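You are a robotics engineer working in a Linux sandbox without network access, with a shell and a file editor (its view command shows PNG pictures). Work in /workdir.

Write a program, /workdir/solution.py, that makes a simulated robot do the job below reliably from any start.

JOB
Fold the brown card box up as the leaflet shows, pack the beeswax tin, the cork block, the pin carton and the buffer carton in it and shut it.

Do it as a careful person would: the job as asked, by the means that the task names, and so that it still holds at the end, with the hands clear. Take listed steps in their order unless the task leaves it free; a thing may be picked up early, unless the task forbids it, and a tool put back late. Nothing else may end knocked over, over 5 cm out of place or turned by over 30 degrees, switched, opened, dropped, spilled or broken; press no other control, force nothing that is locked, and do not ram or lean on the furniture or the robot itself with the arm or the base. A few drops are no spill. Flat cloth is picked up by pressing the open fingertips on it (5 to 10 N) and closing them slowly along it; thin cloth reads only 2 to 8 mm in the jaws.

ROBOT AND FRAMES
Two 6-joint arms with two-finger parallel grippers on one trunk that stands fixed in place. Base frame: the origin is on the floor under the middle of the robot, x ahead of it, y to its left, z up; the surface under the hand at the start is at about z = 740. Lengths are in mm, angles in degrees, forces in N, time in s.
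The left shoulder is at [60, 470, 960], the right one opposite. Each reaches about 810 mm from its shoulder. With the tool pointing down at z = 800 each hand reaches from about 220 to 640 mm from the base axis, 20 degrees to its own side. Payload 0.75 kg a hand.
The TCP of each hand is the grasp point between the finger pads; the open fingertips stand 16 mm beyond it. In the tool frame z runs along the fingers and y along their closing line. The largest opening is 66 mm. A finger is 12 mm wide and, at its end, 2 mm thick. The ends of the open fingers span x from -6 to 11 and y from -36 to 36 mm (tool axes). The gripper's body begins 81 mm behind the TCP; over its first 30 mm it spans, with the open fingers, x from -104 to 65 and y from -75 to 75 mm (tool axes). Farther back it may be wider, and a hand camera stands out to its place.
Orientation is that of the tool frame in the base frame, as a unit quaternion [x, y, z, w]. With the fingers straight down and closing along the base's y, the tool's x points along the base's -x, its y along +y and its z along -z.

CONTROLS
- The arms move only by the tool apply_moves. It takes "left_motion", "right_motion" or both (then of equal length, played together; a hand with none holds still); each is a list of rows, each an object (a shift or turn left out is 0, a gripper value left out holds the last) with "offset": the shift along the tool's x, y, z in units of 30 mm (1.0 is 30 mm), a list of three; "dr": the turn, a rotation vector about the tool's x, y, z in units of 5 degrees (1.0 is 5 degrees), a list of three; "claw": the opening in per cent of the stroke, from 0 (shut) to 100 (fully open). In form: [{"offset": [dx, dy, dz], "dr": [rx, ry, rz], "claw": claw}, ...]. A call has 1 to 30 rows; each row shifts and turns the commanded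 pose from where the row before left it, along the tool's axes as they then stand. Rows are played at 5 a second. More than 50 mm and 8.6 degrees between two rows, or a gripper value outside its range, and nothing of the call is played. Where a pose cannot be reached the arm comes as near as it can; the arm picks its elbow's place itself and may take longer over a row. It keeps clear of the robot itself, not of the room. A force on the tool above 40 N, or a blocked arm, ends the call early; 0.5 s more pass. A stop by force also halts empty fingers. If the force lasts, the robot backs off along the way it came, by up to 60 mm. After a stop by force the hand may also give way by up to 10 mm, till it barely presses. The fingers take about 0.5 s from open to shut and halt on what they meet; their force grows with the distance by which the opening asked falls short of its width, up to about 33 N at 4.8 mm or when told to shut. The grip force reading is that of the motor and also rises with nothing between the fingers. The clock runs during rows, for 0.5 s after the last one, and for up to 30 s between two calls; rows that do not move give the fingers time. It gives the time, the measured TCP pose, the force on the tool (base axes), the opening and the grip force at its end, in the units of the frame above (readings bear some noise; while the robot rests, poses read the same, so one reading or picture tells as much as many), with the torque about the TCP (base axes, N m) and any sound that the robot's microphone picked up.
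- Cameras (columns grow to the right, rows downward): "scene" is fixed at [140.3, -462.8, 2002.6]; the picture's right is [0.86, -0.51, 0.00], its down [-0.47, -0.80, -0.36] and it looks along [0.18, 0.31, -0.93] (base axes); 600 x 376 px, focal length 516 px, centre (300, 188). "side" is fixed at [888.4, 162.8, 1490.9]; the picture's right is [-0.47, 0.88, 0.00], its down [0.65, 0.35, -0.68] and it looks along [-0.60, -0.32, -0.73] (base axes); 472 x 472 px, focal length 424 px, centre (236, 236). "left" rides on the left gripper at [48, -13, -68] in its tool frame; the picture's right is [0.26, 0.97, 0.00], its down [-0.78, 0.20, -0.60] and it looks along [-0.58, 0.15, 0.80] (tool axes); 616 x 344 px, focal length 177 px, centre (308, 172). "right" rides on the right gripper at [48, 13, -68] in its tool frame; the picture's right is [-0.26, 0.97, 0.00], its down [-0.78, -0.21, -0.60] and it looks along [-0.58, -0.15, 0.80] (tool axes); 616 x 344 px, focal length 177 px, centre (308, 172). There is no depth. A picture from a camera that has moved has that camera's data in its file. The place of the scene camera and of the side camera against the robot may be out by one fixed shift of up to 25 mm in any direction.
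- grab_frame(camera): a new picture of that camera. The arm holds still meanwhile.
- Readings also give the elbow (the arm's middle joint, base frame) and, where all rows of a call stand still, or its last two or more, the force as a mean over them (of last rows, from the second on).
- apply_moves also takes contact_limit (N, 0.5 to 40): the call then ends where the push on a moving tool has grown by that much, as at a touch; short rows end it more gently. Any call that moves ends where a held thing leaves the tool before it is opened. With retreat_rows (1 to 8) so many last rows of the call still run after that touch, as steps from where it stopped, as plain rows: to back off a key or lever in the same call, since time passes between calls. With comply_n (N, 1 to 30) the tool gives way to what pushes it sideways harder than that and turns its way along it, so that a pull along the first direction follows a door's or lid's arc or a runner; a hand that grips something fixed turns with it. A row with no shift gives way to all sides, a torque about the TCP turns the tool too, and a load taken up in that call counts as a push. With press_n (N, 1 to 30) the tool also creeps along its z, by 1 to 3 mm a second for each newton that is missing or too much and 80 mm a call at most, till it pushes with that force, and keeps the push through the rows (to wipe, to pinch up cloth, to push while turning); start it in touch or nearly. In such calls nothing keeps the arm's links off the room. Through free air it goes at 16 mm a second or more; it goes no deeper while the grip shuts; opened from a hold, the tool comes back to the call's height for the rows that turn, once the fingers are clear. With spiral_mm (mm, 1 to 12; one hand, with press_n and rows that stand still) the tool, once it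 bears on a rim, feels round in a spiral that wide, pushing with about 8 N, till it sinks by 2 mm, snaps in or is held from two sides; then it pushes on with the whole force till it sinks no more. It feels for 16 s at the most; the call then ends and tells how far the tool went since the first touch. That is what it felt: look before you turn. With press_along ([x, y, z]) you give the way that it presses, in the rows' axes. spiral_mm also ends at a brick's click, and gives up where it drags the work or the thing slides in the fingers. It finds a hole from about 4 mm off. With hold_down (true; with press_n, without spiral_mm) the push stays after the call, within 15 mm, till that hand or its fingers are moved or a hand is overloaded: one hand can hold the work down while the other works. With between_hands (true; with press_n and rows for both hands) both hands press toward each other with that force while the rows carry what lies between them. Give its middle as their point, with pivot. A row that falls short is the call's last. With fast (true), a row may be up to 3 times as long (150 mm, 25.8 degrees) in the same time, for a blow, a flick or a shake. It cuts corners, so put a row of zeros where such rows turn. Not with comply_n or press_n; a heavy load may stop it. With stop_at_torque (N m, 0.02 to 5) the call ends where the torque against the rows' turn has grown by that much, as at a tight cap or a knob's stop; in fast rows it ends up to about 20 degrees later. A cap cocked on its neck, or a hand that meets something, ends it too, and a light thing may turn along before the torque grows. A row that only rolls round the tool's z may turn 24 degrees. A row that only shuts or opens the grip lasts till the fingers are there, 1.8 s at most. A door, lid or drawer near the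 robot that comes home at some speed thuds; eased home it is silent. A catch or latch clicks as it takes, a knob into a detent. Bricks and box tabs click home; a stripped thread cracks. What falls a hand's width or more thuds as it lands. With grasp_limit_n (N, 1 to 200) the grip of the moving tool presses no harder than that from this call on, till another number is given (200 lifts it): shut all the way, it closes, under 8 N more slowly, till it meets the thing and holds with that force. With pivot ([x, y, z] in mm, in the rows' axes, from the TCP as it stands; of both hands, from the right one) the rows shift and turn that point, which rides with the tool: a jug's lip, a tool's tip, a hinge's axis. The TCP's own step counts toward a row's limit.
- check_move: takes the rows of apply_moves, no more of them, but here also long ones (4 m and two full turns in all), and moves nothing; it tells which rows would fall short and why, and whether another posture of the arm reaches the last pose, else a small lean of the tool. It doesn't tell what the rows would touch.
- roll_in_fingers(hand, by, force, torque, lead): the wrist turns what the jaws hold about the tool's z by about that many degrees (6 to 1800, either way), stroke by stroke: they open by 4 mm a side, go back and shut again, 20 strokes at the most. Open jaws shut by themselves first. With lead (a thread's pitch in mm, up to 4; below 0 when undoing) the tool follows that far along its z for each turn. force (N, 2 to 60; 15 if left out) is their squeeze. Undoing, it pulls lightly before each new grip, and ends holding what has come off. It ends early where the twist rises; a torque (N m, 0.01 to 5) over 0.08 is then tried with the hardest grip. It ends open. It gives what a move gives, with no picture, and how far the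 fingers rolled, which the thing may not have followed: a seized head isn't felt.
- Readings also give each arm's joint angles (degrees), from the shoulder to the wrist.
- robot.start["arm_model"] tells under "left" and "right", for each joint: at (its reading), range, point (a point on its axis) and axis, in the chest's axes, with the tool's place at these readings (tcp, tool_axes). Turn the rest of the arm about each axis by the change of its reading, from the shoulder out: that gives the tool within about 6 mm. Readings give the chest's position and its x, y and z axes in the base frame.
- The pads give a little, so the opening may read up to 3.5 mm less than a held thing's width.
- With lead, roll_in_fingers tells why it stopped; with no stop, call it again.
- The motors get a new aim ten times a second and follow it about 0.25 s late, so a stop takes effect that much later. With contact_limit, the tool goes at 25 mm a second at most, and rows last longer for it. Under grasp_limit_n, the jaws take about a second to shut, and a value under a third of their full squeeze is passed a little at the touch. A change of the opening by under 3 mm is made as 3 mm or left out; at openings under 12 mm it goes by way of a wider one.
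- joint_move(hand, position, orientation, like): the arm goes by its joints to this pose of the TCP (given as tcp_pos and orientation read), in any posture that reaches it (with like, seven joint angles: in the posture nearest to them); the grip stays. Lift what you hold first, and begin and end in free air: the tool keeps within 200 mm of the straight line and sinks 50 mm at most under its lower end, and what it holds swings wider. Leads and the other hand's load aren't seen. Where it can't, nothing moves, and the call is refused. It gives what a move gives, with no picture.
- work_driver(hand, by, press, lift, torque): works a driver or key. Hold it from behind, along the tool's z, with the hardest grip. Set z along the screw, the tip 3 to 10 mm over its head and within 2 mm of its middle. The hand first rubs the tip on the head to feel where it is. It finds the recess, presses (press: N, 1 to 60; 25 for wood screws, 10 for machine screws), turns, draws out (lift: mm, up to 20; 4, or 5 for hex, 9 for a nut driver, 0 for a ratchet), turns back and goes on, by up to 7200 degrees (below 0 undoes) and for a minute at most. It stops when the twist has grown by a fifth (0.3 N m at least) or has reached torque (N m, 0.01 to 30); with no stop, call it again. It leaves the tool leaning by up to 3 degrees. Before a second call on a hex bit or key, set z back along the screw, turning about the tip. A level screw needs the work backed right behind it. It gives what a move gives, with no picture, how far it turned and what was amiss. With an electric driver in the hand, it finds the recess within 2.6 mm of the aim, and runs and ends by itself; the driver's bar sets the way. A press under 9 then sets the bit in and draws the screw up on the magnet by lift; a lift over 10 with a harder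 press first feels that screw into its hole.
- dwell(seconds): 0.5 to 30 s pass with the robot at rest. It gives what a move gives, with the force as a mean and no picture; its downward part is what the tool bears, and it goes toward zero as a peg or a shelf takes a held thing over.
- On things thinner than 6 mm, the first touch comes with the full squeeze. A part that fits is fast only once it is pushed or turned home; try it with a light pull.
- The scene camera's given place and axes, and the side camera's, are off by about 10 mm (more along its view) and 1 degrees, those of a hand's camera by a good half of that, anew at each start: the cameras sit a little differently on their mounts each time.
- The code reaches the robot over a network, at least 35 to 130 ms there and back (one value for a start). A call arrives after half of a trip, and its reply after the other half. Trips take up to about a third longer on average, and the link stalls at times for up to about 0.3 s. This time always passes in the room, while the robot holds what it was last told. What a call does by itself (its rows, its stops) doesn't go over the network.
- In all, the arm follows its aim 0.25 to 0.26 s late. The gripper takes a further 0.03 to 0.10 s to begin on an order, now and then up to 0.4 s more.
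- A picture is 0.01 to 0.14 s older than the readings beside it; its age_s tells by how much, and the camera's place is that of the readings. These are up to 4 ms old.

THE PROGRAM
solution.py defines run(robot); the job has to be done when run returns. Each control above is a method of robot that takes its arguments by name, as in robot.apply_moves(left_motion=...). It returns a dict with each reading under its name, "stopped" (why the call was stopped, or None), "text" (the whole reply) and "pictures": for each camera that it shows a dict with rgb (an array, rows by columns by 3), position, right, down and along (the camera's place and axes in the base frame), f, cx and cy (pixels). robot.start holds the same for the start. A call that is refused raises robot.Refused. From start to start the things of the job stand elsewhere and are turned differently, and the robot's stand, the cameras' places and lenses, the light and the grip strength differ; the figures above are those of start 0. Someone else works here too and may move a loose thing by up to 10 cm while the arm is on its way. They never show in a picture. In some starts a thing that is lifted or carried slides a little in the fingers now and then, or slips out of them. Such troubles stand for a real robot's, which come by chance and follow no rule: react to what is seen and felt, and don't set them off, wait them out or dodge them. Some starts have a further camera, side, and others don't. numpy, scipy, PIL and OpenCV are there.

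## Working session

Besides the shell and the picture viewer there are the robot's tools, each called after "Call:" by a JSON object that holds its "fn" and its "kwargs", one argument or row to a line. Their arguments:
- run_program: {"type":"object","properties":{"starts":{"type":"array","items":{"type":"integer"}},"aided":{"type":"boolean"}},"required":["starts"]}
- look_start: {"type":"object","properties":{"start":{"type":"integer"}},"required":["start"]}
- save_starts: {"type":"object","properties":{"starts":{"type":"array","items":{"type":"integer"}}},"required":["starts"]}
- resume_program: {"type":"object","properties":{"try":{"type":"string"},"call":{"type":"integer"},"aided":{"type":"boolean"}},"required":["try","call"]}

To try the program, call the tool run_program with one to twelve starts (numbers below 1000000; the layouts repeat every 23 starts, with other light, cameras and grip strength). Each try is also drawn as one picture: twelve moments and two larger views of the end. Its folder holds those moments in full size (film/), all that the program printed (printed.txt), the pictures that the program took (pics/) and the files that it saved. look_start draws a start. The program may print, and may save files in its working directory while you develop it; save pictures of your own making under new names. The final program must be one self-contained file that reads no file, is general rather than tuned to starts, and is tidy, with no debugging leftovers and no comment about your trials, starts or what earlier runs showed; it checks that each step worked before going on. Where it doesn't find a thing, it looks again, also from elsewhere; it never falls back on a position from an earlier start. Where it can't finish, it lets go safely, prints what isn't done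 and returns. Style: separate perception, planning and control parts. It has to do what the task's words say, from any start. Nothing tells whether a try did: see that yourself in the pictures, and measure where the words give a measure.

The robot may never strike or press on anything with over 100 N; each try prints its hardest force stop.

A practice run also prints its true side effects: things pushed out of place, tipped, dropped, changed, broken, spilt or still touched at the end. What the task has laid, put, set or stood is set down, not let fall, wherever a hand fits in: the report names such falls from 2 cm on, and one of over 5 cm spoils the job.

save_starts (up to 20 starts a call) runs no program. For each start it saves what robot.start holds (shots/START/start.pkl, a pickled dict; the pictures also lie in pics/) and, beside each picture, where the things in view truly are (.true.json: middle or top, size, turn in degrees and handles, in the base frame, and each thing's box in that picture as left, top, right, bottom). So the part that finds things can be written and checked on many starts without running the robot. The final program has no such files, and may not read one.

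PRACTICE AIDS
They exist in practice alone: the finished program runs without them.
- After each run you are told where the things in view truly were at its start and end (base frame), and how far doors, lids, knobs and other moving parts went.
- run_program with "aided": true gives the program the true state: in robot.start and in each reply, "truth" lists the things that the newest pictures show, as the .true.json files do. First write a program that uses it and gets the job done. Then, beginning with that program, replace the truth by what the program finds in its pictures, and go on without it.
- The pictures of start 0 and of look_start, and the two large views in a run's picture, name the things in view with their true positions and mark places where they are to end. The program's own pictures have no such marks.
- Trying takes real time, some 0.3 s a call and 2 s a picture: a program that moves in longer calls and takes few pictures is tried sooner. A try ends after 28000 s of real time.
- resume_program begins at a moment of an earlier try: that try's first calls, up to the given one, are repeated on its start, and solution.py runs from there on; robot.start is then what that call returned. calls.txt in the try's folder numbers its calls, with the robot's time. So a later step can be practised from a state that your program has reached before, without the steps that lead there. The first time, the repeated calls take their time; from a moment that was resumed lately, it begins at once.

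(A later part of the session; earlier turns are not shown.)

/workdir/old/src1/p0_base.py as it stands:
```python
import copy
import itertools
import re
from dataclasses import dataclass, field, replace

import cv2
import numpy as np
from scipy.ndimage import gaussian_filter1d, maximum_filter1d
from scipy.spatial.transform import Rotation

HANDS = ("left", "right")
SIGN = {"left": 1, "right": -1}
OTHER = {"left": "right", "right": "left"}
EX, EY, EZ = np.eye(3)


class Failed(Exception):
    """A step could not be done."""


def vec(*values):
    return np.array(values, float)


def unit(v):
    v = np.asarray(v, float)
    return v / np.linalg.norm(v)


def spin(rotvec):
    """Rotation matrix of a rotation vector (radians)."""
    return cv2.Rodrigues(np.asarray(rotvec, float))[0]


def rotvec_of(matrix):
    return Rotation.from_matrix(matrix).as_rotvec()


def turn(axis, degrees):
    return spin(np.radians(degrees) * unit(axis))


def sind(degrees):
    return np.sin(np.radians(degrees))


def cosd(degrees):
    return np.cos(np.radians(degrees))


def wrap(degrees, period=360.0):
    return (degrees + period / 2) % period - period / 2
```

```bash
cd /workdir; ls; wc -l src/*.py dv.py pv.py ex.py; cat S L; cat src/p0_base.py src/p1_model.py
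```

```text
L
S
__pycache__
an1.py
an2.py
an3.py
an4.py
an5.py
avg.npy
avg.py
col.py
dev.py
dv.py
ex.py
fits.pkl
geo0.py
kin.py
mont.py
old
old_p2_see.py
pics
pv.py
rect.py
runs
shots
solution.py
src
start0
t1.py
t2.py
t3.py
t4.py
t5.py
t6.py
t7.py
v
    54 src/p0_base.py
   185 src/p1_model.py
   532 src/p2_see.py
   246 src/p3_control.py
   290 src/p4_plan.py
    79 dv.py
    42 pv.py
   525 ex.py
  1953 total
#!/bin/bash
# summary of all starts of a run
for d in /workdir/runs/$1*; do echo "##### $(basename $d)"; grep -h "${2:-^==\|FIT\|REFUSED\|stop\|reach}" $d/log.txt | cut -c1-${3:-220}; done
#!/bin/bash
# usage: L [run prefix] [from step] [to step]
d=$(ls -d /workdir/runs/${1:-}* | tail -1); awk -v a=${2:-0} -v b=${3:-99} '/^== [0-9]/{k=$2} k>=a&&k<=b' $d/log.txt | grep -v " pic [a-z]* | *$\|hover:.*| *$"
import copy
import itertools
import re
from dataclasses import dataclass, field, replace
from functools import partial

import cv2
import numpy as np
from scipy.ndimage import gaussian_filter1d, maximum_filter1d
from scipy.spatial import cKDTree
from scipy.spatial.transform import Rotation

HANDS = ("left", "right")
SIGN = {"left": 1, "right": -1}
OTHER = {"left": "right", "right": "left"}
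EX, EY, EZ = np.eye(3)


class Failed(Exception):
    """A step could not be done."""


def vec(*values):
    return np.array(values, float)


def unit(v):
    v = np.asarray(v, float)
    return v / np.linalg.norm(v)


def spin(rotvec):
    """Rotation matrix of a rotation vector (radians)."""
    return cv2.Rodrigues(np.asarray(rotvec, float))[0]


def rotvec_of(matrix):
    return Rotation.from_matrix(matrix).as_rotvec()


def turn(axis, degrees):
    return spin(np.radians(degrees) * unit(axis))


def sind(degrees):
    return np.sin(np.radians(degrees))


def cosd(degrees):
    return np.cos(np.radians(degrees))


def wrap(degrees, period=360.0):
    return (degrees + period / 2) % period - period / 2
from p0_base import *

# ----------------------------------------------------------------------------
# The box. Its frame lies on the table under the middle of the base, with X
# toward the lid, Y to the left and Z up.
# ----------------------------------------------------------------------------

TABLE = 740.0
CARD = 3.0


@dataclass
class Panel:
    parent: str
    hinge: np.ndarray       # a point on its crease
    out: np.ndarray         # from the crease toward the free edge, when flat
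    outline: np.ndarray

    def __post_init__(self):
        self.axis = np.cross(self.out, EZ)


def make_panels():
    panels = {}

    def add(name, parent, hinge, out, outline):
        panels[name] = Panel(parent, vec(*hinge, CARD / 2), out, np.array(outline, float))

    def strip(x0, y0, x1, y1):
        return [(x0, -y0), (x1, -y1), (x1, y1), (x0, y0)]

    add("base", "", (0, 0), EX, strip(-61.5, 106.5, 61.5, 106.5))
    add("front wall", "base", (-61.5, 0), -EX, strip(-61.5, 106.5, -104.6, 106.5))
    add("wall top", "front wall", (-104.6, 0), -EX, strip(-104.6, 104, -111.1, 104))
    add("inner wall", "wall top", (-111.1, 0), -EX, strip(-111.1, 103.5, -150.5, 100))
    add("back wall", "base", (61.5, 0), EX, strip(61.5, 105.5, 104.7, 105.5))
    add("lid", "back wall", (104.7, 0), EX, strip(104.7, 102, 217.5, 102))
    add("flap", "lid", (217.5, 0), EX, strip(217.5, 96, 252.5, 85.5))
    for hand, s in SIGN.items():
        side, flip = hand + " side", vec(1, s)
        add(side, "base", (0, s * 106.5), s * EY, flip * [
            (-58.3, 106.5), (58.3, 106.5), (58.3, 149.7), (-58.3, 149.7)])
        add(hand + " front ear", side, (-58.3, s * 128), -EX, flip * [
            (-58.3, 109.5), (-58.3, 147.6), (-94, 147.6), (-112.5, 138), (-112.5, 109.5)])
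        add(hand + " back ear", side, (58.3, s * 128), EX, flip * [
            (58.3, 110), (58.3, 147.6), (90, 147.6), (109, 137.5), (109, 110)])
        add(hand + " wing", "lid", (160, s * 102), s * EY, flip * [
            (110, 102), (119, 117.5), (150, 137), (198, 137), (211, 102)])
    return panels


def make_lines():
    """Cut edges (panel, ends, outward normal) and creases (ends) of the flat blank."""
    creases = {}
    for name, panel in PANELS.items():
        ends = panel.outline[np.abs((panel.outline - panel.hinge[:2]) @ panel.out[:2]) < 0.1]
        if panel.parent:
            creases[name] = np.insert(ends, 2, CARD / 2, axis=1)
    cuts = []
    for name, panel in PANELS.items():
        joined = [creases[n] for n in creases if name in (n, PANELS[n].parent)]
        slots = [np.array([(x, s * y) for x, y in SLOT]) for s in (1, -1) if name == "base"]
        for outline in [panel.outline] + slots:
            for start, end in zip(outline, np.roll(outline, -1, 0)):
                outward = unit((end - start)[::-1] * [1, -1])
                outward *= np.sign(outward @ (start - outline.mean(0))) * (1 if outline is panel.outline else -1)
                if not any(np.abs((ends[:, :2] - start) @ outward).max() < 0.1 for ends in joined):
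                    cuts.append((name, start, end, outward))
    return cuts, creases


PANELS = make_panels()
SLOT = [(-57.5, 40), (-52.5, 40), (-52.5, 76), (-57.5, 76)]
CUTS, CREASES = make_lines()


def beyond(name):
    """A panel and all that hang on it."""
    return [name] + [n for child, panel in PANELS.items() if panel.parent == name for n in beyond(child)]


def panel_frames(angles):
    """Turn and shift that carry each panel from the flat blank to its folded place."""
    frames = {"": (np.eye(3), np.zeros(3))}
    for name, panel in PANELS.items():
        rot, shift = frames[panel.parent]
        fold = turn(panel.axis, angles.get(name, 0.0))
        frames[name] = rot @ fold, shift + rot @ (panel.hinge - fold @ panel.hinge)
    return frames


@dataclass
class Box:
    """Where the box is and how far each crease is folded. The root panel lies on the table."""
    origin: np.ndarray
    heading: float
    angles: dict = field(default_factory=lambda: dict.fromkeys(CREASES, 0.0))
    root: str = "base"

    @property
    def rot(self):
        return turn(EZ, self.heading)

    def at(self, *point):
        return self.origin + self.rot @ np.ravel(point)

    def frames(self):
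        frames = panel_frames(self.angles)
        rot = self.rot @ frames[self.root][0].T
        shift = self.origin - rot @ frames[self.root][1]
        return {name: (rot @ frames[name][0], rot @ frames[name][1] + shift) for name in PANELS}


# ----------------------------------------------------------------------------
# The goods and the arms
# ----------------------------------------------------------------------------

BOARD = 9.0         # thickness of the boards that the goods lie on
ITEM_HEIGHT = 18.0
TIP = 16.0          # fingertips beyond the TCP
STROKE = 66.0       # largest opening
JOINTS = [0, 1, 3, 4, 5, 6]


def rectangle(length, width):
    return np.array([(-1, -1), (1, -1), (1, 1), (-1, 1)]) * vec(length, width) / 2


def circle(diameter):
    return np.array([(cosd(a), sind(a)) for a in range(0, 360, 20)]) * diameter / 2


@dataclass
class Item:
    hand: str
    colour: str
    width: float            # between the fingers
    outline: np.ndarray
    label: np.ndarray = None

    @property
    def round(self):
        return len(self.outline) > 4


ITEMS = {"beeswax tin": Item("left", "yellow", 51, circle(51), circle(45)),
         "cork block": Item("left", "brown", 36, rectangle(56, 36)),
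         "pin carton": Item("right", "blue", 36, rectangle(56, 36), rectangle(46, 25)),
         "buffer carton": Item("right", "green", 36, rectangle(56, 36), rectangle(46, 25))}


class Chain:
    """Kinematics of one arm, up to the middle between the fingertips."""

    def __init__(self, model, chest):
        self.rest = np.radians(np.array(model["at"])[JOINTS])
        self.limits = np.radians(np.array(model["range"])[JOINTS])
        self.points = np.array(model["point"])[JOINTS] + chest
        self.axes = np.array([unit(a) for a in np.array(model["axis"])[JOINTS]])
        self.tool = Rotation.from_matrix(np.array(model["tool_axes"]).T).as_matrix()
        self.tip = np.array(model["tcp"]) + chest + TIP * self.tool[:, 2]

    def forward(self, q):
        """Tip, tool axes and Jacobian at the joint angles q."""
        rot, shift = np.eye(3), np.zeros(3)
        points, axes = np.zeros((6, 3)), np.zeros((6, 3))
        for i in range(6):
            points[i], axes[i] = rot @ self.points[i] + shift, rot @ self.axes[i]
            rot = rot @ spin(self.axes[i] * (q[i] - self.rest[i]))
            shift = points[i] - rot @ self.points[i]
        tip = rot @ self.tip + shift
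        return tip, rot @ self.tool, np.vstack([np.cross(axes, tip - points).T, axes.T])

    def inverse(self, tip, rot, q):
        """Joint angles near q for a pose, and by how much they miss it."""
        weight = vec(1, 1, 1, 200, 200, 200)
        for _ in range(60):
            at, axes, jac = self.forward(q)
            miss = weight * np.r_[tip - at, rotvec_of(rot @ axes.T)]
            if np.linalg.norm(miss) < 0.02:
                break
            jac = jac * weight[:, None]
            step = np.linalg.solve(jac.T @ jac + 25 * np.eye(6), jac.T @ miss)
            q = np.clip(q + step / max(1, np.abs(step).max() / 0.3), *self.limits.T)
        return q, np.linalg.norm(miss)
```

```bash
cd /workdir; cat src/p2_see.py
```

```text
from p1_model import *

# ----------------------------------------------------------------------------
# Perception: pictures
# ----------------------------------------------------------------------------

NEUTRAL = 0.25      # edge strength that speaks neither for nor against a fit
PIECE = 14.0        # pixels of an edge that are judged together


def blur(image, sigma):
    return cv2.GaussianBlur(image, (0, 0), sigma)


def disc(radius):
    return cv2.getStructuringElement(cv2.MORPH_ELLIPSE, (2 * radius + 1, 2 * radius + 1))


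def large_parts(mask, least):
    _, labels, stats, _ = cv2.connectedComponentsWithStats(mask.astype(np.uint8))
    return (stats[labels, cv2.CC_STAT_AREA] >= least) & (labels > 0)


class View:
    """A picture and the camera that took it."""

    def __init__(self, picture):
        self.rgb = np.asarray(picture["rgb"])
        self.position = np.array(picture["position"], float)
        axes = np.array([picture[key] for key in ("right", "down", "along")])
        self.axes = Rotation.from_matrix(axes.T).as_matrix()
        self.f = picture["f"]
        self.centre = vec(picture["cx"], picture["cy"]) - 0.5
        self.size = np.array(self.rgb.shape[1::-1])
        self.planes = colour_planes(self.rgb)

    def moved(self, shift, rot, pivot):
        """The same picture from a camera that is turned about a pivot and shifted."""
        view = copy.copy(self)
        view.position = pivot + shift + rot @ (self.position - pivot)
        view.axes = rot @ self.axes
        return view

    def local(self, points):
        return (points - self.position) @ self.axes

    def pixels(self, local):
        return self.centre + self.f * local[..., :2] / np.maximum(local[..., 2:], 5)

    def project(self, points):
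        return self.pixels(self.local(points))

    def from_above(self, centre, half, z, cell):
        """Points of a level rectangle, their colours, and where those show no robot."""
        xs, ys = (np.arange(c - h, c + h, cell) for c, h in zip(centre, half))
        points = np.stack(np.meshgrid(xs, ys, [z]), -1)[:, :, 0]
        pixels = self.project(points).astype(np.float32)
        colours = cv2.remap(self.rgb, pixels, None, cv2.INTER_LINEAR).astype(np.float32)
        return points, colours, cv2.remap(self.planes[..., 3], pixels, None, cv2.INTER_LINEAR) > 0.5


def robot_mask(rgb):
    """The black and grey parts of the robot."""
    smooth = blur(rgb.astype(np.float32), 1.0)
    value = smooth.max(2) / np.percentile(smooth[..., 0], 90)
    grey = smooth[..., 2] > 0.78 * smooth[..., 0]
    dark = ((value < 0.24) | (grey & (value < 0.46))).astype(np.uint8)
    core = cv2.morphologyEx(dark, cv2.MORPH_OPEN, disc(3))
    robot = large_parts(core, 900).astype(np.uint8)
    for _ in range(4):
        robot = cv2.dilate(robot, disc(2)) & dark
    return cv2.dilate(robot, disc(2)) > 0


def colour_planes(rgb):
    """Lightness, a tint that is lower on card than on wood, warmth, and what is not robot."""
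    red, green, blue = cv2.split(np.log(blur(rgb.astype(np.float32), 0.5) + 10))
    free = ~robot_mask(rgb)
    return np.dstack([(red + green + blue) / 3, red - 1.7 * green + 0.7 * blue, red - blue,
                      free.astype(np.float32)])


def finger_corner(rgb, near, toward):
    """The pixel of a dark fingertip that lies farthest in a direction."""
    u, v = np.round(near).astype(int) - 30
    patch = cv2.resize(rgb[v:v + 60, u:u + 60, 0], None, fx=4, fy=4, interpolation=cv2.INTER_CUBIC)
    dark = patch <= np.percentile(patch, [5, 70]).mean()
    _, labels, stats, _ = cv2.connectedComponentsWithStats(dark.astype(np.uint8))
    pixels = np.argwhere(labels == 1 + stats[1:, cv2.CC_STAT_AREA].argmax())[:, ::-1]
    return (pixels[(pixels @ toward).argmax()] + 0.5) / 4 - 0.5 + [u, v]


def colour_masks(colours):
    """Where a picture of the table shows each colour, after the wood's usual one."""
    red, green, blue = cv2.split(np.log(blur(colours, 0.7) + 10))
    warmth, greenness = red - blue, green - red
    wooden = (warmth > 0.15) & (red > 4.4)
    wood = np.median(warmth[wooden]) if wooden.any() else 0.5
    masks = {"yellow": (green - blue > wood + 0.25) & (greenness > -0.25),
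             "blue": (warmth < -0.35) & (blue - green > 0.1),
             "green": (greenness > 0.22) & (green - blue > 0.08)}
    masks["brown"] = (warmth > 0.55 * wood) & ~masks["yellow"]
    masks["white"] = (warmth < 0.5 * wood) & (green > np.percentile(green, 80) - 0.12)
    return masks


def obstacles(view):
    """Points on the rims of what stands on the table besides the card."""
    points, colours, free = view.from_above((470, -50), (270, 400), TABLE + BOARD / 2, 3.0)
    other = (~colour_masks(colours)["brown"] & free).astype(np.uint8)
    other = large_parts(cv2.morphologyEx(other, cv2.MORPH_OPEN, disc(2)), 250).astype(np.uint8)
    return points[other > cv2.erode(other, disc(1))]


def item_guesses(view, item, centre, half):
    """Likely places and headings of an item, by its colour and shape; the best first."""
    cell = 2.0
    points, colours, free = view.from_above(centre, half, TABLE + BOARD + ITEM_HEIGHT, cell)
    masks = colour_masks(colours)
    coloured = (masks[item.colour] & free).astype(np.float32)
    around = np.where(free, coloured, 0.5 * (item.colour == "brown")).astype(np.float32)
    filling = (masks["white"] & free).astype(np.float32)
    grid = cell * np.stack(np.meshgrid(*2 * [np.arange(-25, 26)]), -1).reshape(-1, 2)
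    headings, scores = np.arange(0, 10 if item.round else 180, 10), []

    def share(mask, region):
        return cv2.filter2D(mask, -1, (region / region.sum()).reshape(51, 51), borderType=cv2.BORDER_REPLICATE)

    for heading in headings:
        local = grid @ turn(EZ, heading)[:2, :2]
        top, near, far = (inside(item.outline + m * np.sign(item.outline) * (0.7 if item.round else 1), local)
                          for m in (0, 6, 13))
        if item.colour in ("blue", "green"):
            label = inside(item.label, local)
            score = 0.8 * share(coloured, top & ~label) + 0.2 * share(filling, label)
        else:
            score = share(coloured, top)
        scores.append(score - share(around, far & ~near))
    best, heading = np.max(scores, 0), headings[np.argmax(scores, 0)]
    peaks = np.argwhere((best == cv2.dilate(best, disc(10))) & (best > 0.25))
    peaks = sorted(map(tuple, peaks), key=lambda p: -best[p])[:3]
    return [vec(*points[p][:2], heading[p]) for p in peaks]


# ----------------------------------------------------------------------------
# Perception: fitting the edges of a model to pictures
# ----------------------------------------------------------------------------

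@dataclass
class Edges:
    """Pieces of the edges of a model, and how the unknowns move them."""
    points: np.ndarray
    along: np.ndarray
    creased: np.ndarray     # a crease in flat card, which shows as a dark band
    parts: np.ndarray
    motion: np.ndarray = None   # by piece, axis and unknown

    @classmethod
    def of_lines(cls, lines, view):
        """Cut lines (start, end, creased, part) into pieces."""
        starts, ends, creased, parts = map(np.array, zip(*lines))
        distance = np.linalg.norm((starts + ends) / 2 - view.position, axis=1)
        length = np.minimum(PIECE * distance / view.f, 25)
        counts = (np.linalg.norm(ends - starts, axis=1) / length).astype(int) + 1
        line = np.repeat(np.arange(len(lines)), counts)
        along = ((ends - starts) / counts[:, None])[line]
        steps = np.concatenate([np.arange(count) + 0.5 for count in counts])
        return cls(starts[line] + steps[:, None] * along, along, creased[line], parts[line])

    def take(self, chosen):
        return Edges(*(values[chosen] for values in vars(self).values()))


def swing(points, pivot, axis):
    """Motion of points for each degree of a turn."""
    return np.radians(np.cross(axis, points - pivot))


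def slides(points, pivot):
    """Motion of points with a thing's x, y and heading."""
    return [np.tile(EX, (len(points), 1)), np.tile(EY, (len(points), 1)), swing(points, pivot, EZ)]


def inside(outline, points):
    """Which points lie in a convex outline."""
    sides = np.roll(outline, -1, 0) - outline
    offsets = points[:, None, :2] - outline
    turns = sides[:, 0] * offsets[..., 1] - sides[:, 1] * offsets[..., 0]
    return (turns > 0).all(1) | (turns < 0).all(1)


def unhidden(edges, frames, view):
    """Which pieces no panel of the box hides."""
    seen = np.ones(len(edges.points), bool)
    for name, (rot, shift) in frames.items():
        local, eye = (edges.points - shift) @ rot, (view.position - shift) @ rot
        height, eye_height = local[:, 2] - CARD / 2, eye[2] - CARD / 2
        behind = (height * np.sign(eye_height) < -1.2) & (edges.parts != name)
        share = (height / (height - eye_height + 1e-9))[behind, None]
        seen[behind] &= ~inside(PANELS[name].outline, local[behind] + share * (eye - local[behind]))
    return seen


def box_edges(box, view):
    """Visible edges of the box, moved by its x, y and heading and by each crease."""
    frames = box.frames()
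    eyes = {name: (view.position - shift) @ rot for name, (rot, shift) in frames.items()}
    lines = []

    def add(name, start, end, creased=False):
        rot, shift = frames[name]
        lines.append((rot @ start + shift, rot @ end + shift, creased, name))

    for name, start, end, outward in CUTS:
        facing = (eyes[name][:2] - start) @ outward > 0
        for z, in_view in ((CARD, eyes[name][2] > CARD), (0, eyes[name][2] < 0)):
            if in_view or facing:
                add(name, np.append(start, z), np.append(end, z))
    for name, (start, end) in CREASES.items():
        panel, angle = PANELS[name], box.angles[name]
        corner = CARD / 2 * (EZ + np.tan(np.radians(min(angle, 110) / 2)) * panel.out)
        side = 1 if min(eyes[name][2], eyes[panel.parent][2]) > CARD else -0.7
        add(name, start + side * corner, end + side * corner, angle < 15)
    edges = Edges.of_lines(lines, view)
    motion = slides(edges.points, box.origin)
    for name in CREASES:
        (rot, shift), panel = frames[name], PANELS[name]
        carried = np.isin(edges.parts, beyond(name)) - float(box.root in beyond(name))
        motion.append(carried[:, None] * swing(edges.points, rot @ panel.hinge + shift, rot @ panel.axis))
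    return replace(edges, motion=np.stack(motion, -1)).take(unhidden(edges, frames, view))


def item_edges(name, place, box, view):
    """Visible edges of an item, moved by its x, y, heading and the height of its top."""
    item, rot, top = ITEMS[name], turn(EZ, place[2]), place[[0, 1, 3]]
    lines = []
    for outline in (item.outline, item.label):
        corners = np.insert(outline, 2, 0, axis=1) @ rot.T + top if outline is not None else []
        for start, end in zip(corners, np.roll(corners, -1, 0)):
            lines.append((start, end, False, name))
            if outline is item.outline and (view.position - start) @ np.cross(end - start, EZ) > 0:
                lines.append((start - ITEM_HEIGHT * EZ, end - ITEM_HEIGHT * EZ, False, name))
    edges = Edges.of_lines(lines, view)
    motion = slides(edges.points, top) + [np.tile(EZ, (len(edges.points), 1))]
    return replace(edges, motion=np.stack(motion, -1)).take(unhidden(edges, box.frames(), view))


def smooth(profiles, sigma, order=0):
    return gaussian_filter1d(profiles, sigma, axis=1, order=order, mode="nearest")


def step_strength(light, tint, warmth):
    """How much of a sharp edge there is along each profile (0 to 1)."""
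    trust = np.clip(np.exp(light) / 130, 0, 1)
    slope = np.sqrt(np.gradient(light, axis=1) ** 2 + (6 * trust * smooth(tint, 1.3, 1)) ** 2
                    + (0.7 * trust * smooth(warmth, 0.8, 1)) ** 2)
    around = smooth(slope, 4)
    peak = np.maximum(slope - 0.85 * around, 0)
    return peak / (peak + 0.008 + 0.35 * around)


def band_strength(light, tint, widths):
    """How much of a soft dark band of a given width there is along each profile."""
    depth = np.zeros_like(light)
    sigmas = vec(1.2, 2.0, 3.2)
    nearest = np.abs(np.log(sigmas / widths[:, None])).argmin(1)
    for i, sigma in enumerate(sigmas):
        level = smooth((light - 1.5 * tint)[nearest == i], 0.6 * sigma)
        away = int(2.2 * sigma + 0.5)
        sides = np.roll(level, away, 1) - level, np.roll(level, -away, 1) - level
        depth[nearest == i] = np.maximum(np.minimum(*sides) + 0.3 * np.maximum(*sides), 0)
    return depth ** 2 / (depth ** 2 + 0.045 ** 2)


def profiles(view, edges, reach):
    """For each piece in view: part, weight, motion across itself, and what lies across it."""
    pixels = view.project(edges.points)
    chosen = ((pixels > -reach / 2) & (pixels < view.size + reach / 2)).all(1)
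    chosen &= view.local(edges.points)[:, 2] > 25
    chosen[0] = True
    edges, pixels = edges.take(chosen), pixels[chosen]
    local = view.local(edges.points)
    piece = view.project(edges.points + edges.along / 2) - view.project(edges.points - edges.along / 2)
    length = np.linalg.norm(piece, axis=1, keepdims=True) + 1e-9
    normals = piece[:, ::-1] * [1, -1] / length
    moved = view.pixels(local + 0.01 * edges.motion.transpose(2, 0, 1) @ view.axes)
    flow = 100 * np.einsum("kna,na->nk", moved - pixels, normals)

    stretch = np.linspace(-0.44, 0.44, 9)[:, None] * (piece / length * np.clip(length, 7, 2 * PIECE))[:, None]
    across = np.arange(-reach - 8, reach + 9)[:, None] * normals[:, None]
    grid = (pixels[:, None, None] + stretch[:, :, None] + across[:, None]).astype(np.float32)
    strips = cv2.remap(view.planes, grid.reshape(-1, grid.shape[2], 2), None, cv2.INTER_LINEAR)
    light, tint, warmth, free = np.moveaxis(strips.reshape(*grid.shape[:3], 4).mean(1), -1, 0)
    bands = band_strength(light, tint, 1.5 * view.f / np.maximum(local[:, 2], 25))
    strength = np.where(edges.creased[:, None], bands, step_strength(light, tint, warmth))
    seen = smooth(free, 1.0) > 0.99
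    return edges.parts, np.minimum(length[:, 0] / PIECE, 1.3), flow, (strength * seen)[:, 8:-8], seen[:, 8:-8]


class Match:
    """The edges of a model laid over pictures, with what these show across each piece."""

    def __init__(self, scenes, reach):
        self.scenes, self.reach = scenes, reach
        self.parts, self.weights, self.flow, self.strength, self.seen = map(
            np.concatenate, zip(*(profiles(view, edges, reach) for view, edges in scenes)))
        self.gain = (maximum_filter1d(self.strength, 2, axis=1) - NEUTRAL) * self.seen

    def read(self, table, offsets):
        columns = np.clip(offsets + self.reach + 0.5, 0, 2 * self.reach).astype(np.int32)
        return table.ravel()[columns + np.arange(len(table)) * table.shape[1]]

    def pull(self, sigma):
        """For each place on a profile: where the edge near it lies, and how sure that is."""
        peaks = self.strength ** 3
        mass = smooth(peaks, sigma) + 1e-9
        places = smooth(peaks * np.arange(-self.reach, self.reach + 1), sigma) / mass
        return places, mass / (mass + 0.06 / sigma)

    def search(self, start, sigmas, tries, rng):
        """Values of the unknowns, in units of their doubt, that fit best; the best first."""
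        _, spans, ways = np.linalg.svd(self.flow * np.sqrt(self.weights)[:, None], full_matrices=False)
        ways = ways[:max(3, np.count_nonzero(spans > 1))].T
        flow, prior = self.flow @ ways, start @ ways
        pairs = (flow[:, :, None] * flow[:, None]).reshape(len(flow), -1)
        steps = 1.2 * rng.standard_normal((tries, len(prior))) - prior
        steps[0] = 0
        for sigma in sigmas:
            places, certainty = self.pull(sigma)
            for _ in range(3):
                offsets = steps @ flow.T
                weights = self.read(certainty, offsets) * self.weights / (sigma ** 2 + 1)
                known = (weights @ pairs).reshape(-1, len(prior), len(prior)) + np.eye(len(prior))
                wanted = (weights * self.read(places, offsets)) @ flow - prior
                steps = np.linalg.solve(known, wanted[..., None])[..., 0]
            worth = self.read(self.gain, steps @ flow.T) @ self.weights - 0.5 * ((steps + prior) ** 2).sum(1)
            steps = steps[np.argsort(-worth)[:max(len(steps) // 2, 1)]]
        best = steps[:1]
        for step in steps:
            if len(best) < 4 and np.abs((best - step) @ flow.T).max(1).min() > 5:
                best = np.vstack([best, step])
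        return (best + prior) @ ways.T

    def worth(self):
        return self.gain[:, self.reach] @ self.weights

    def known(self):
        """Information that the pictures give about the unknowns."""
        weights = self.pull(1.0)[1][:, self.reach] * self.weights / 4
        return self.flow.T @ (self.flow * weights[:, None])

    def support(self, parts=None):
        """Mean edge strength on some parts, and the number of their pieces in view."""
        weights = self.weights * self.seen[:, self.reach]
        if parts is not None:
            weights = weights * np.isin(self.parts, parts)
        return weights @ self.gain[:, self.reach] / (weights.sum() + 1e-6) + NEUTRAL, weights.sum()


# ----------------------------------------------------------------------------
# Perception: one estimate of the cameras, the arms' true angles and the things
# ----------------------------------------------------------------------------

JOINT_DOUBT = vec(1.0, 0.6, 0.6, 2.5, 1.8, 2.5)
HAND_MOUNT_DOUBT = vec(4, 4, 8, 0.5, 0.5, 0.5)
SCENE_MOUNT_DOUBT = vec(15, 15, 25, 1, 1, 1)
SLACK_DOUBT = vec(0.9, 0.9, 0.9, 0.3, 0.3, 0.3)     # of a hand's pose, anew in each picture
FINGER_CORNER = vec(7.6, 33.8, 0.3)                 # of an open finger, from between the tips


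class Belief:
    """Named groups of unknowns: their expected values, and the covariance of all."""

    def __init__(self, sizes, root):
        ends = np.cumsum(list(sizes.values()))
        self.slots = {name: np.arange(end - size, end) for (name, size), end in zip(sizes.items(), ends)}
        self.mean, self.cov, self.root = np.zeros(ends[-1]), 1e-4 * np.eye(ends[-1]), root

    def __getitem__(self, name):
        return self.mean[self.slots[name]]

    def shifted(self, step=0.0):
        other = copy.copy(self)
        other.mean, other.cov = self.mean + step, self.cov.copy()
        return other

    def set(self, name, mean, doubt):
        slots = self.slots[name]
        self.cov[slots] = self.cov[:, slots] = 0
        self.mean[slots], self.cov[slots, slots] = mean, np.square(doubt)

    def loosen(self, name, doubt):
        self.cov[self.slots[name], self.slots[name]] += np.square(doubt)

    def slopes(self, function):
        """Change of function(belief) with each unknown."""
        steps = 1e-3 * np.eye(len(self.mean))
        return 1e3 * (np.array([function(self.shifted(step)) for step in steps]) - function(self)).T

    def measure(self, function, seen, doubt):
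        """Take in a measured value of function(belief), unless it is far from the expected one."""
        slopes, miss = self.slopes(function), seen - function(self)
        inverse = np.linalg.inv(slopes @ self.cov @ slopes.T + doubt ** 2 * np.eye(len(miss)))
        if miss @ inverse @ miss < 25:
            gain = self.cov @ slopes.T @ inverse
            self.mean, self.cov = self.mean + gain @ miss, self.cov - gain @ slopes @ self.cov

    @property
    def box(self):
        x, y, heading = self["box"]
        return Box(vec(x, y, TABLE), heading, {name: self[name][0] for name in CREASES}, self.root)


def first_belief():
    cameras = {"scene mount": SCENE_MOUNT_DOUBT}
    for hand in HANDS:
        cameras.update({hand + " joints": JOINT_DOUBT, hand + " mount": HAND_MOUNT_DOUBT,
                        hand + " slack": SLACK_DOUBT})
    belief = Belief({**dict.fromkeys(cameras, 6), "box": 3, **dict.fromkeys(CREASES, 1),
                     **dict.fromkeys(ITEMS, 4)}, "base")
    for name, doubt in cameras.items():
        belief.set(name, 0, doubt)
    return belief


class Shot:
    """A picture, with the joint angles at which a hand's camera took it."""

    def __init__(self, camera, picture, chain=None, q=None):
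        self.camera, self.given, self.chain, self.q = camera, View(picture), chain, q
        self.read = chain.forward(q) if chain else None
        self.slopes = None

    def mounted(self, belief):
        view, mount = self.given, belief[self.camera + " mount"]
        return view.moved(view.axes @ mount[:3], spin(view.axes @ np.radians(mount[3:])), view.position)

    def view(self, belief):
        """The picture with the camera where it is believed to have been."""
        if not self.chain:
            return self.mounted(belief)
        tip, rot, _ = self.chain.forward(self.q + np.radians(belief[self.camera + " joints"]))
        slack = belief[self.camera + " slack"]
        return self.mounted(belief).moved(tip - self.read[0] + slack[:3],
                                          spin(np.radians(slack[3:])) @ rot @ self.read[1].T, self.read[0])

    def scene(self, belief, things):
        """The view, and the edges of the things with their motion against it for all unknowns."""
        view, box, found = self.view(belief), belief.box, []
        if self.slopes is None:
            self.slopes = belief.slopes(
                lambda b: (lambda v: np.r_[v.position, rotvec_of(v.axes @ view.axes.T)])(self.view(b)))
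        for thing in things:
            edges = box_edges(box, view) if thing == "box" else item_edges(thing, belief[thing], box, view)
            names = ["box", *CREASES] if thing == "box" else [thing]
            motion = -self.slopes[:3] - np.cross(self.slopes[3:].T, (edges.points - view.position)[:, None]).swapaxes(1, 2)
            motion[..., np.concatenate([belief.slots[name] for name in names])] = edges.motion
            found.append(vars(replace(edges, motion=motion)).values())
        return view, Edges(*map(np.concatenate, zip(*found)))

    def finger_corners(self, belief):
        tip, rot, _ = self.read
        corners = FINGER_CORNER * [(1, -SIGN[self.camera], 1), (1, SIGN[self.camera], 1)]
        return self.mounted(belief).project(tip + corners @ rot.T).ravel()

    def find_finger_corners(self, belief):
        ways = np.array([(1, -1), (-0.2, -1)]) * [SIGN[self.camera], 1]
        expected = self.finger_corners(belief).reshape(2, 2)
        return np.concatenate([finger_corner(self.given.rgb, near, way) for near, way in zip(expected, ways)])


@dataclass
class Fit:
    belief: Belief
    worth: float
    match: Match


def fit_edges(prior, shots, things, tries=400, reach=60):
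    """The belief that is left when the edges of the things are fitted to the shots."""
    prior, rng = prior.shifted(), np.random.default_rng(0)
    for hand in HANDS:
        prior.set(hand + " slack", 0, SLACK_DOUBT)
    root = np.linalg.cholesky(prior.cov + 1e-6 * np.eye(len(prior.mean)))

    def match_at(units, reach):
        scenes = [shot.scene(prior.shifted(root @ units), things) for shot in shots]
        return Match([(view, replace(edges, motion=edges.motion @ root)) for view, edges in scenes], reach)

    fits, none = [], np.zeros(len(root))
    for units in match_at(none, reach).search(none, (7, 4.5, 3, 2, 1.2), tries, rng):
        for near, sigmas in ((16, (3, 2, 1.2)), (8, (1.5, 1.0))):
            units = match_at(units, near).search(units, sigmas, 1, rng)[0]
        match = match_at(units, 4)
        fits.append(Fit(prior.shifted(root @ units), match.worth() - 0.5 * units @ units, match))
    best = max(fits, key=lambda fit: fit.worth)
    best.belief.cov = root @ np.linalg.solve(best.match.known() + np.eye(len(root)), root.T)
    return best


def best_fit(priors, shots, things, **options):
    return max((fit_edges(prior, shots, things, **options) for prior in priors), key=lambda fit: fit.worth)


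def find_box(belief, shots, centre, half):
    """Look for the box, folded as believed, anywhere in a range of x, y and heading."""
    ranked, rng = [], np.random.default_rng(0)
    steps = vec(50, 50, 12)
    for place in itertools.product(*(c + s * np.arange(-(h // s), h // s + 1) for c, h, s in zip(centre, half, steps))):
        guess = belief.shifted()
        guess.mean[guess.slots["box"]] = place
        root = np.eye(len(guess.mean))[:, guess.slots["box"]] * steps / 2

        def match_at(units, reach):
            scenes = [shot.scene(guess.shifted(root @ units), ["box"]) for shot in shots]
            return Match([(view, replace(edges, motion=edges.motion @ root)) for view, edges in scenes], reach)

        units = match_at(np.zeros(3), 30).search(np.zeros(3), (4, 2.5, 1.5), 60, rng)[0]
        guess.set("box", place + units * steps / 2, (6, 6, 2))
        ranked.append((match_at(np.zeros(3), 4).worth(), guess))
    ranked.sort(key=lambda entry: -entry[0])
    return best_fit([guess for _, guess in ranked[:6]], shots, ["box"], tries=100)


def find_item(belief, shots, name, centre, half):
    """Look for an item anywhere in a range of x and y. Gives None if nothing is like it."""
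    priors = []
    for shot in shots:
        for place in item_guesses(shot.view(belief), ITEMS[name], centre, half):
            priors.append(belief.shifted())
            priors[-1].set(name, [*place, TABLE + BOARD + ITEM_HEIGHT], (3, 3, 0.1 if ITEMS[name].round else 6, 2))
    return fit_edges(priors[0], shots, [name], tries=100, reach=24) if priors else None
```

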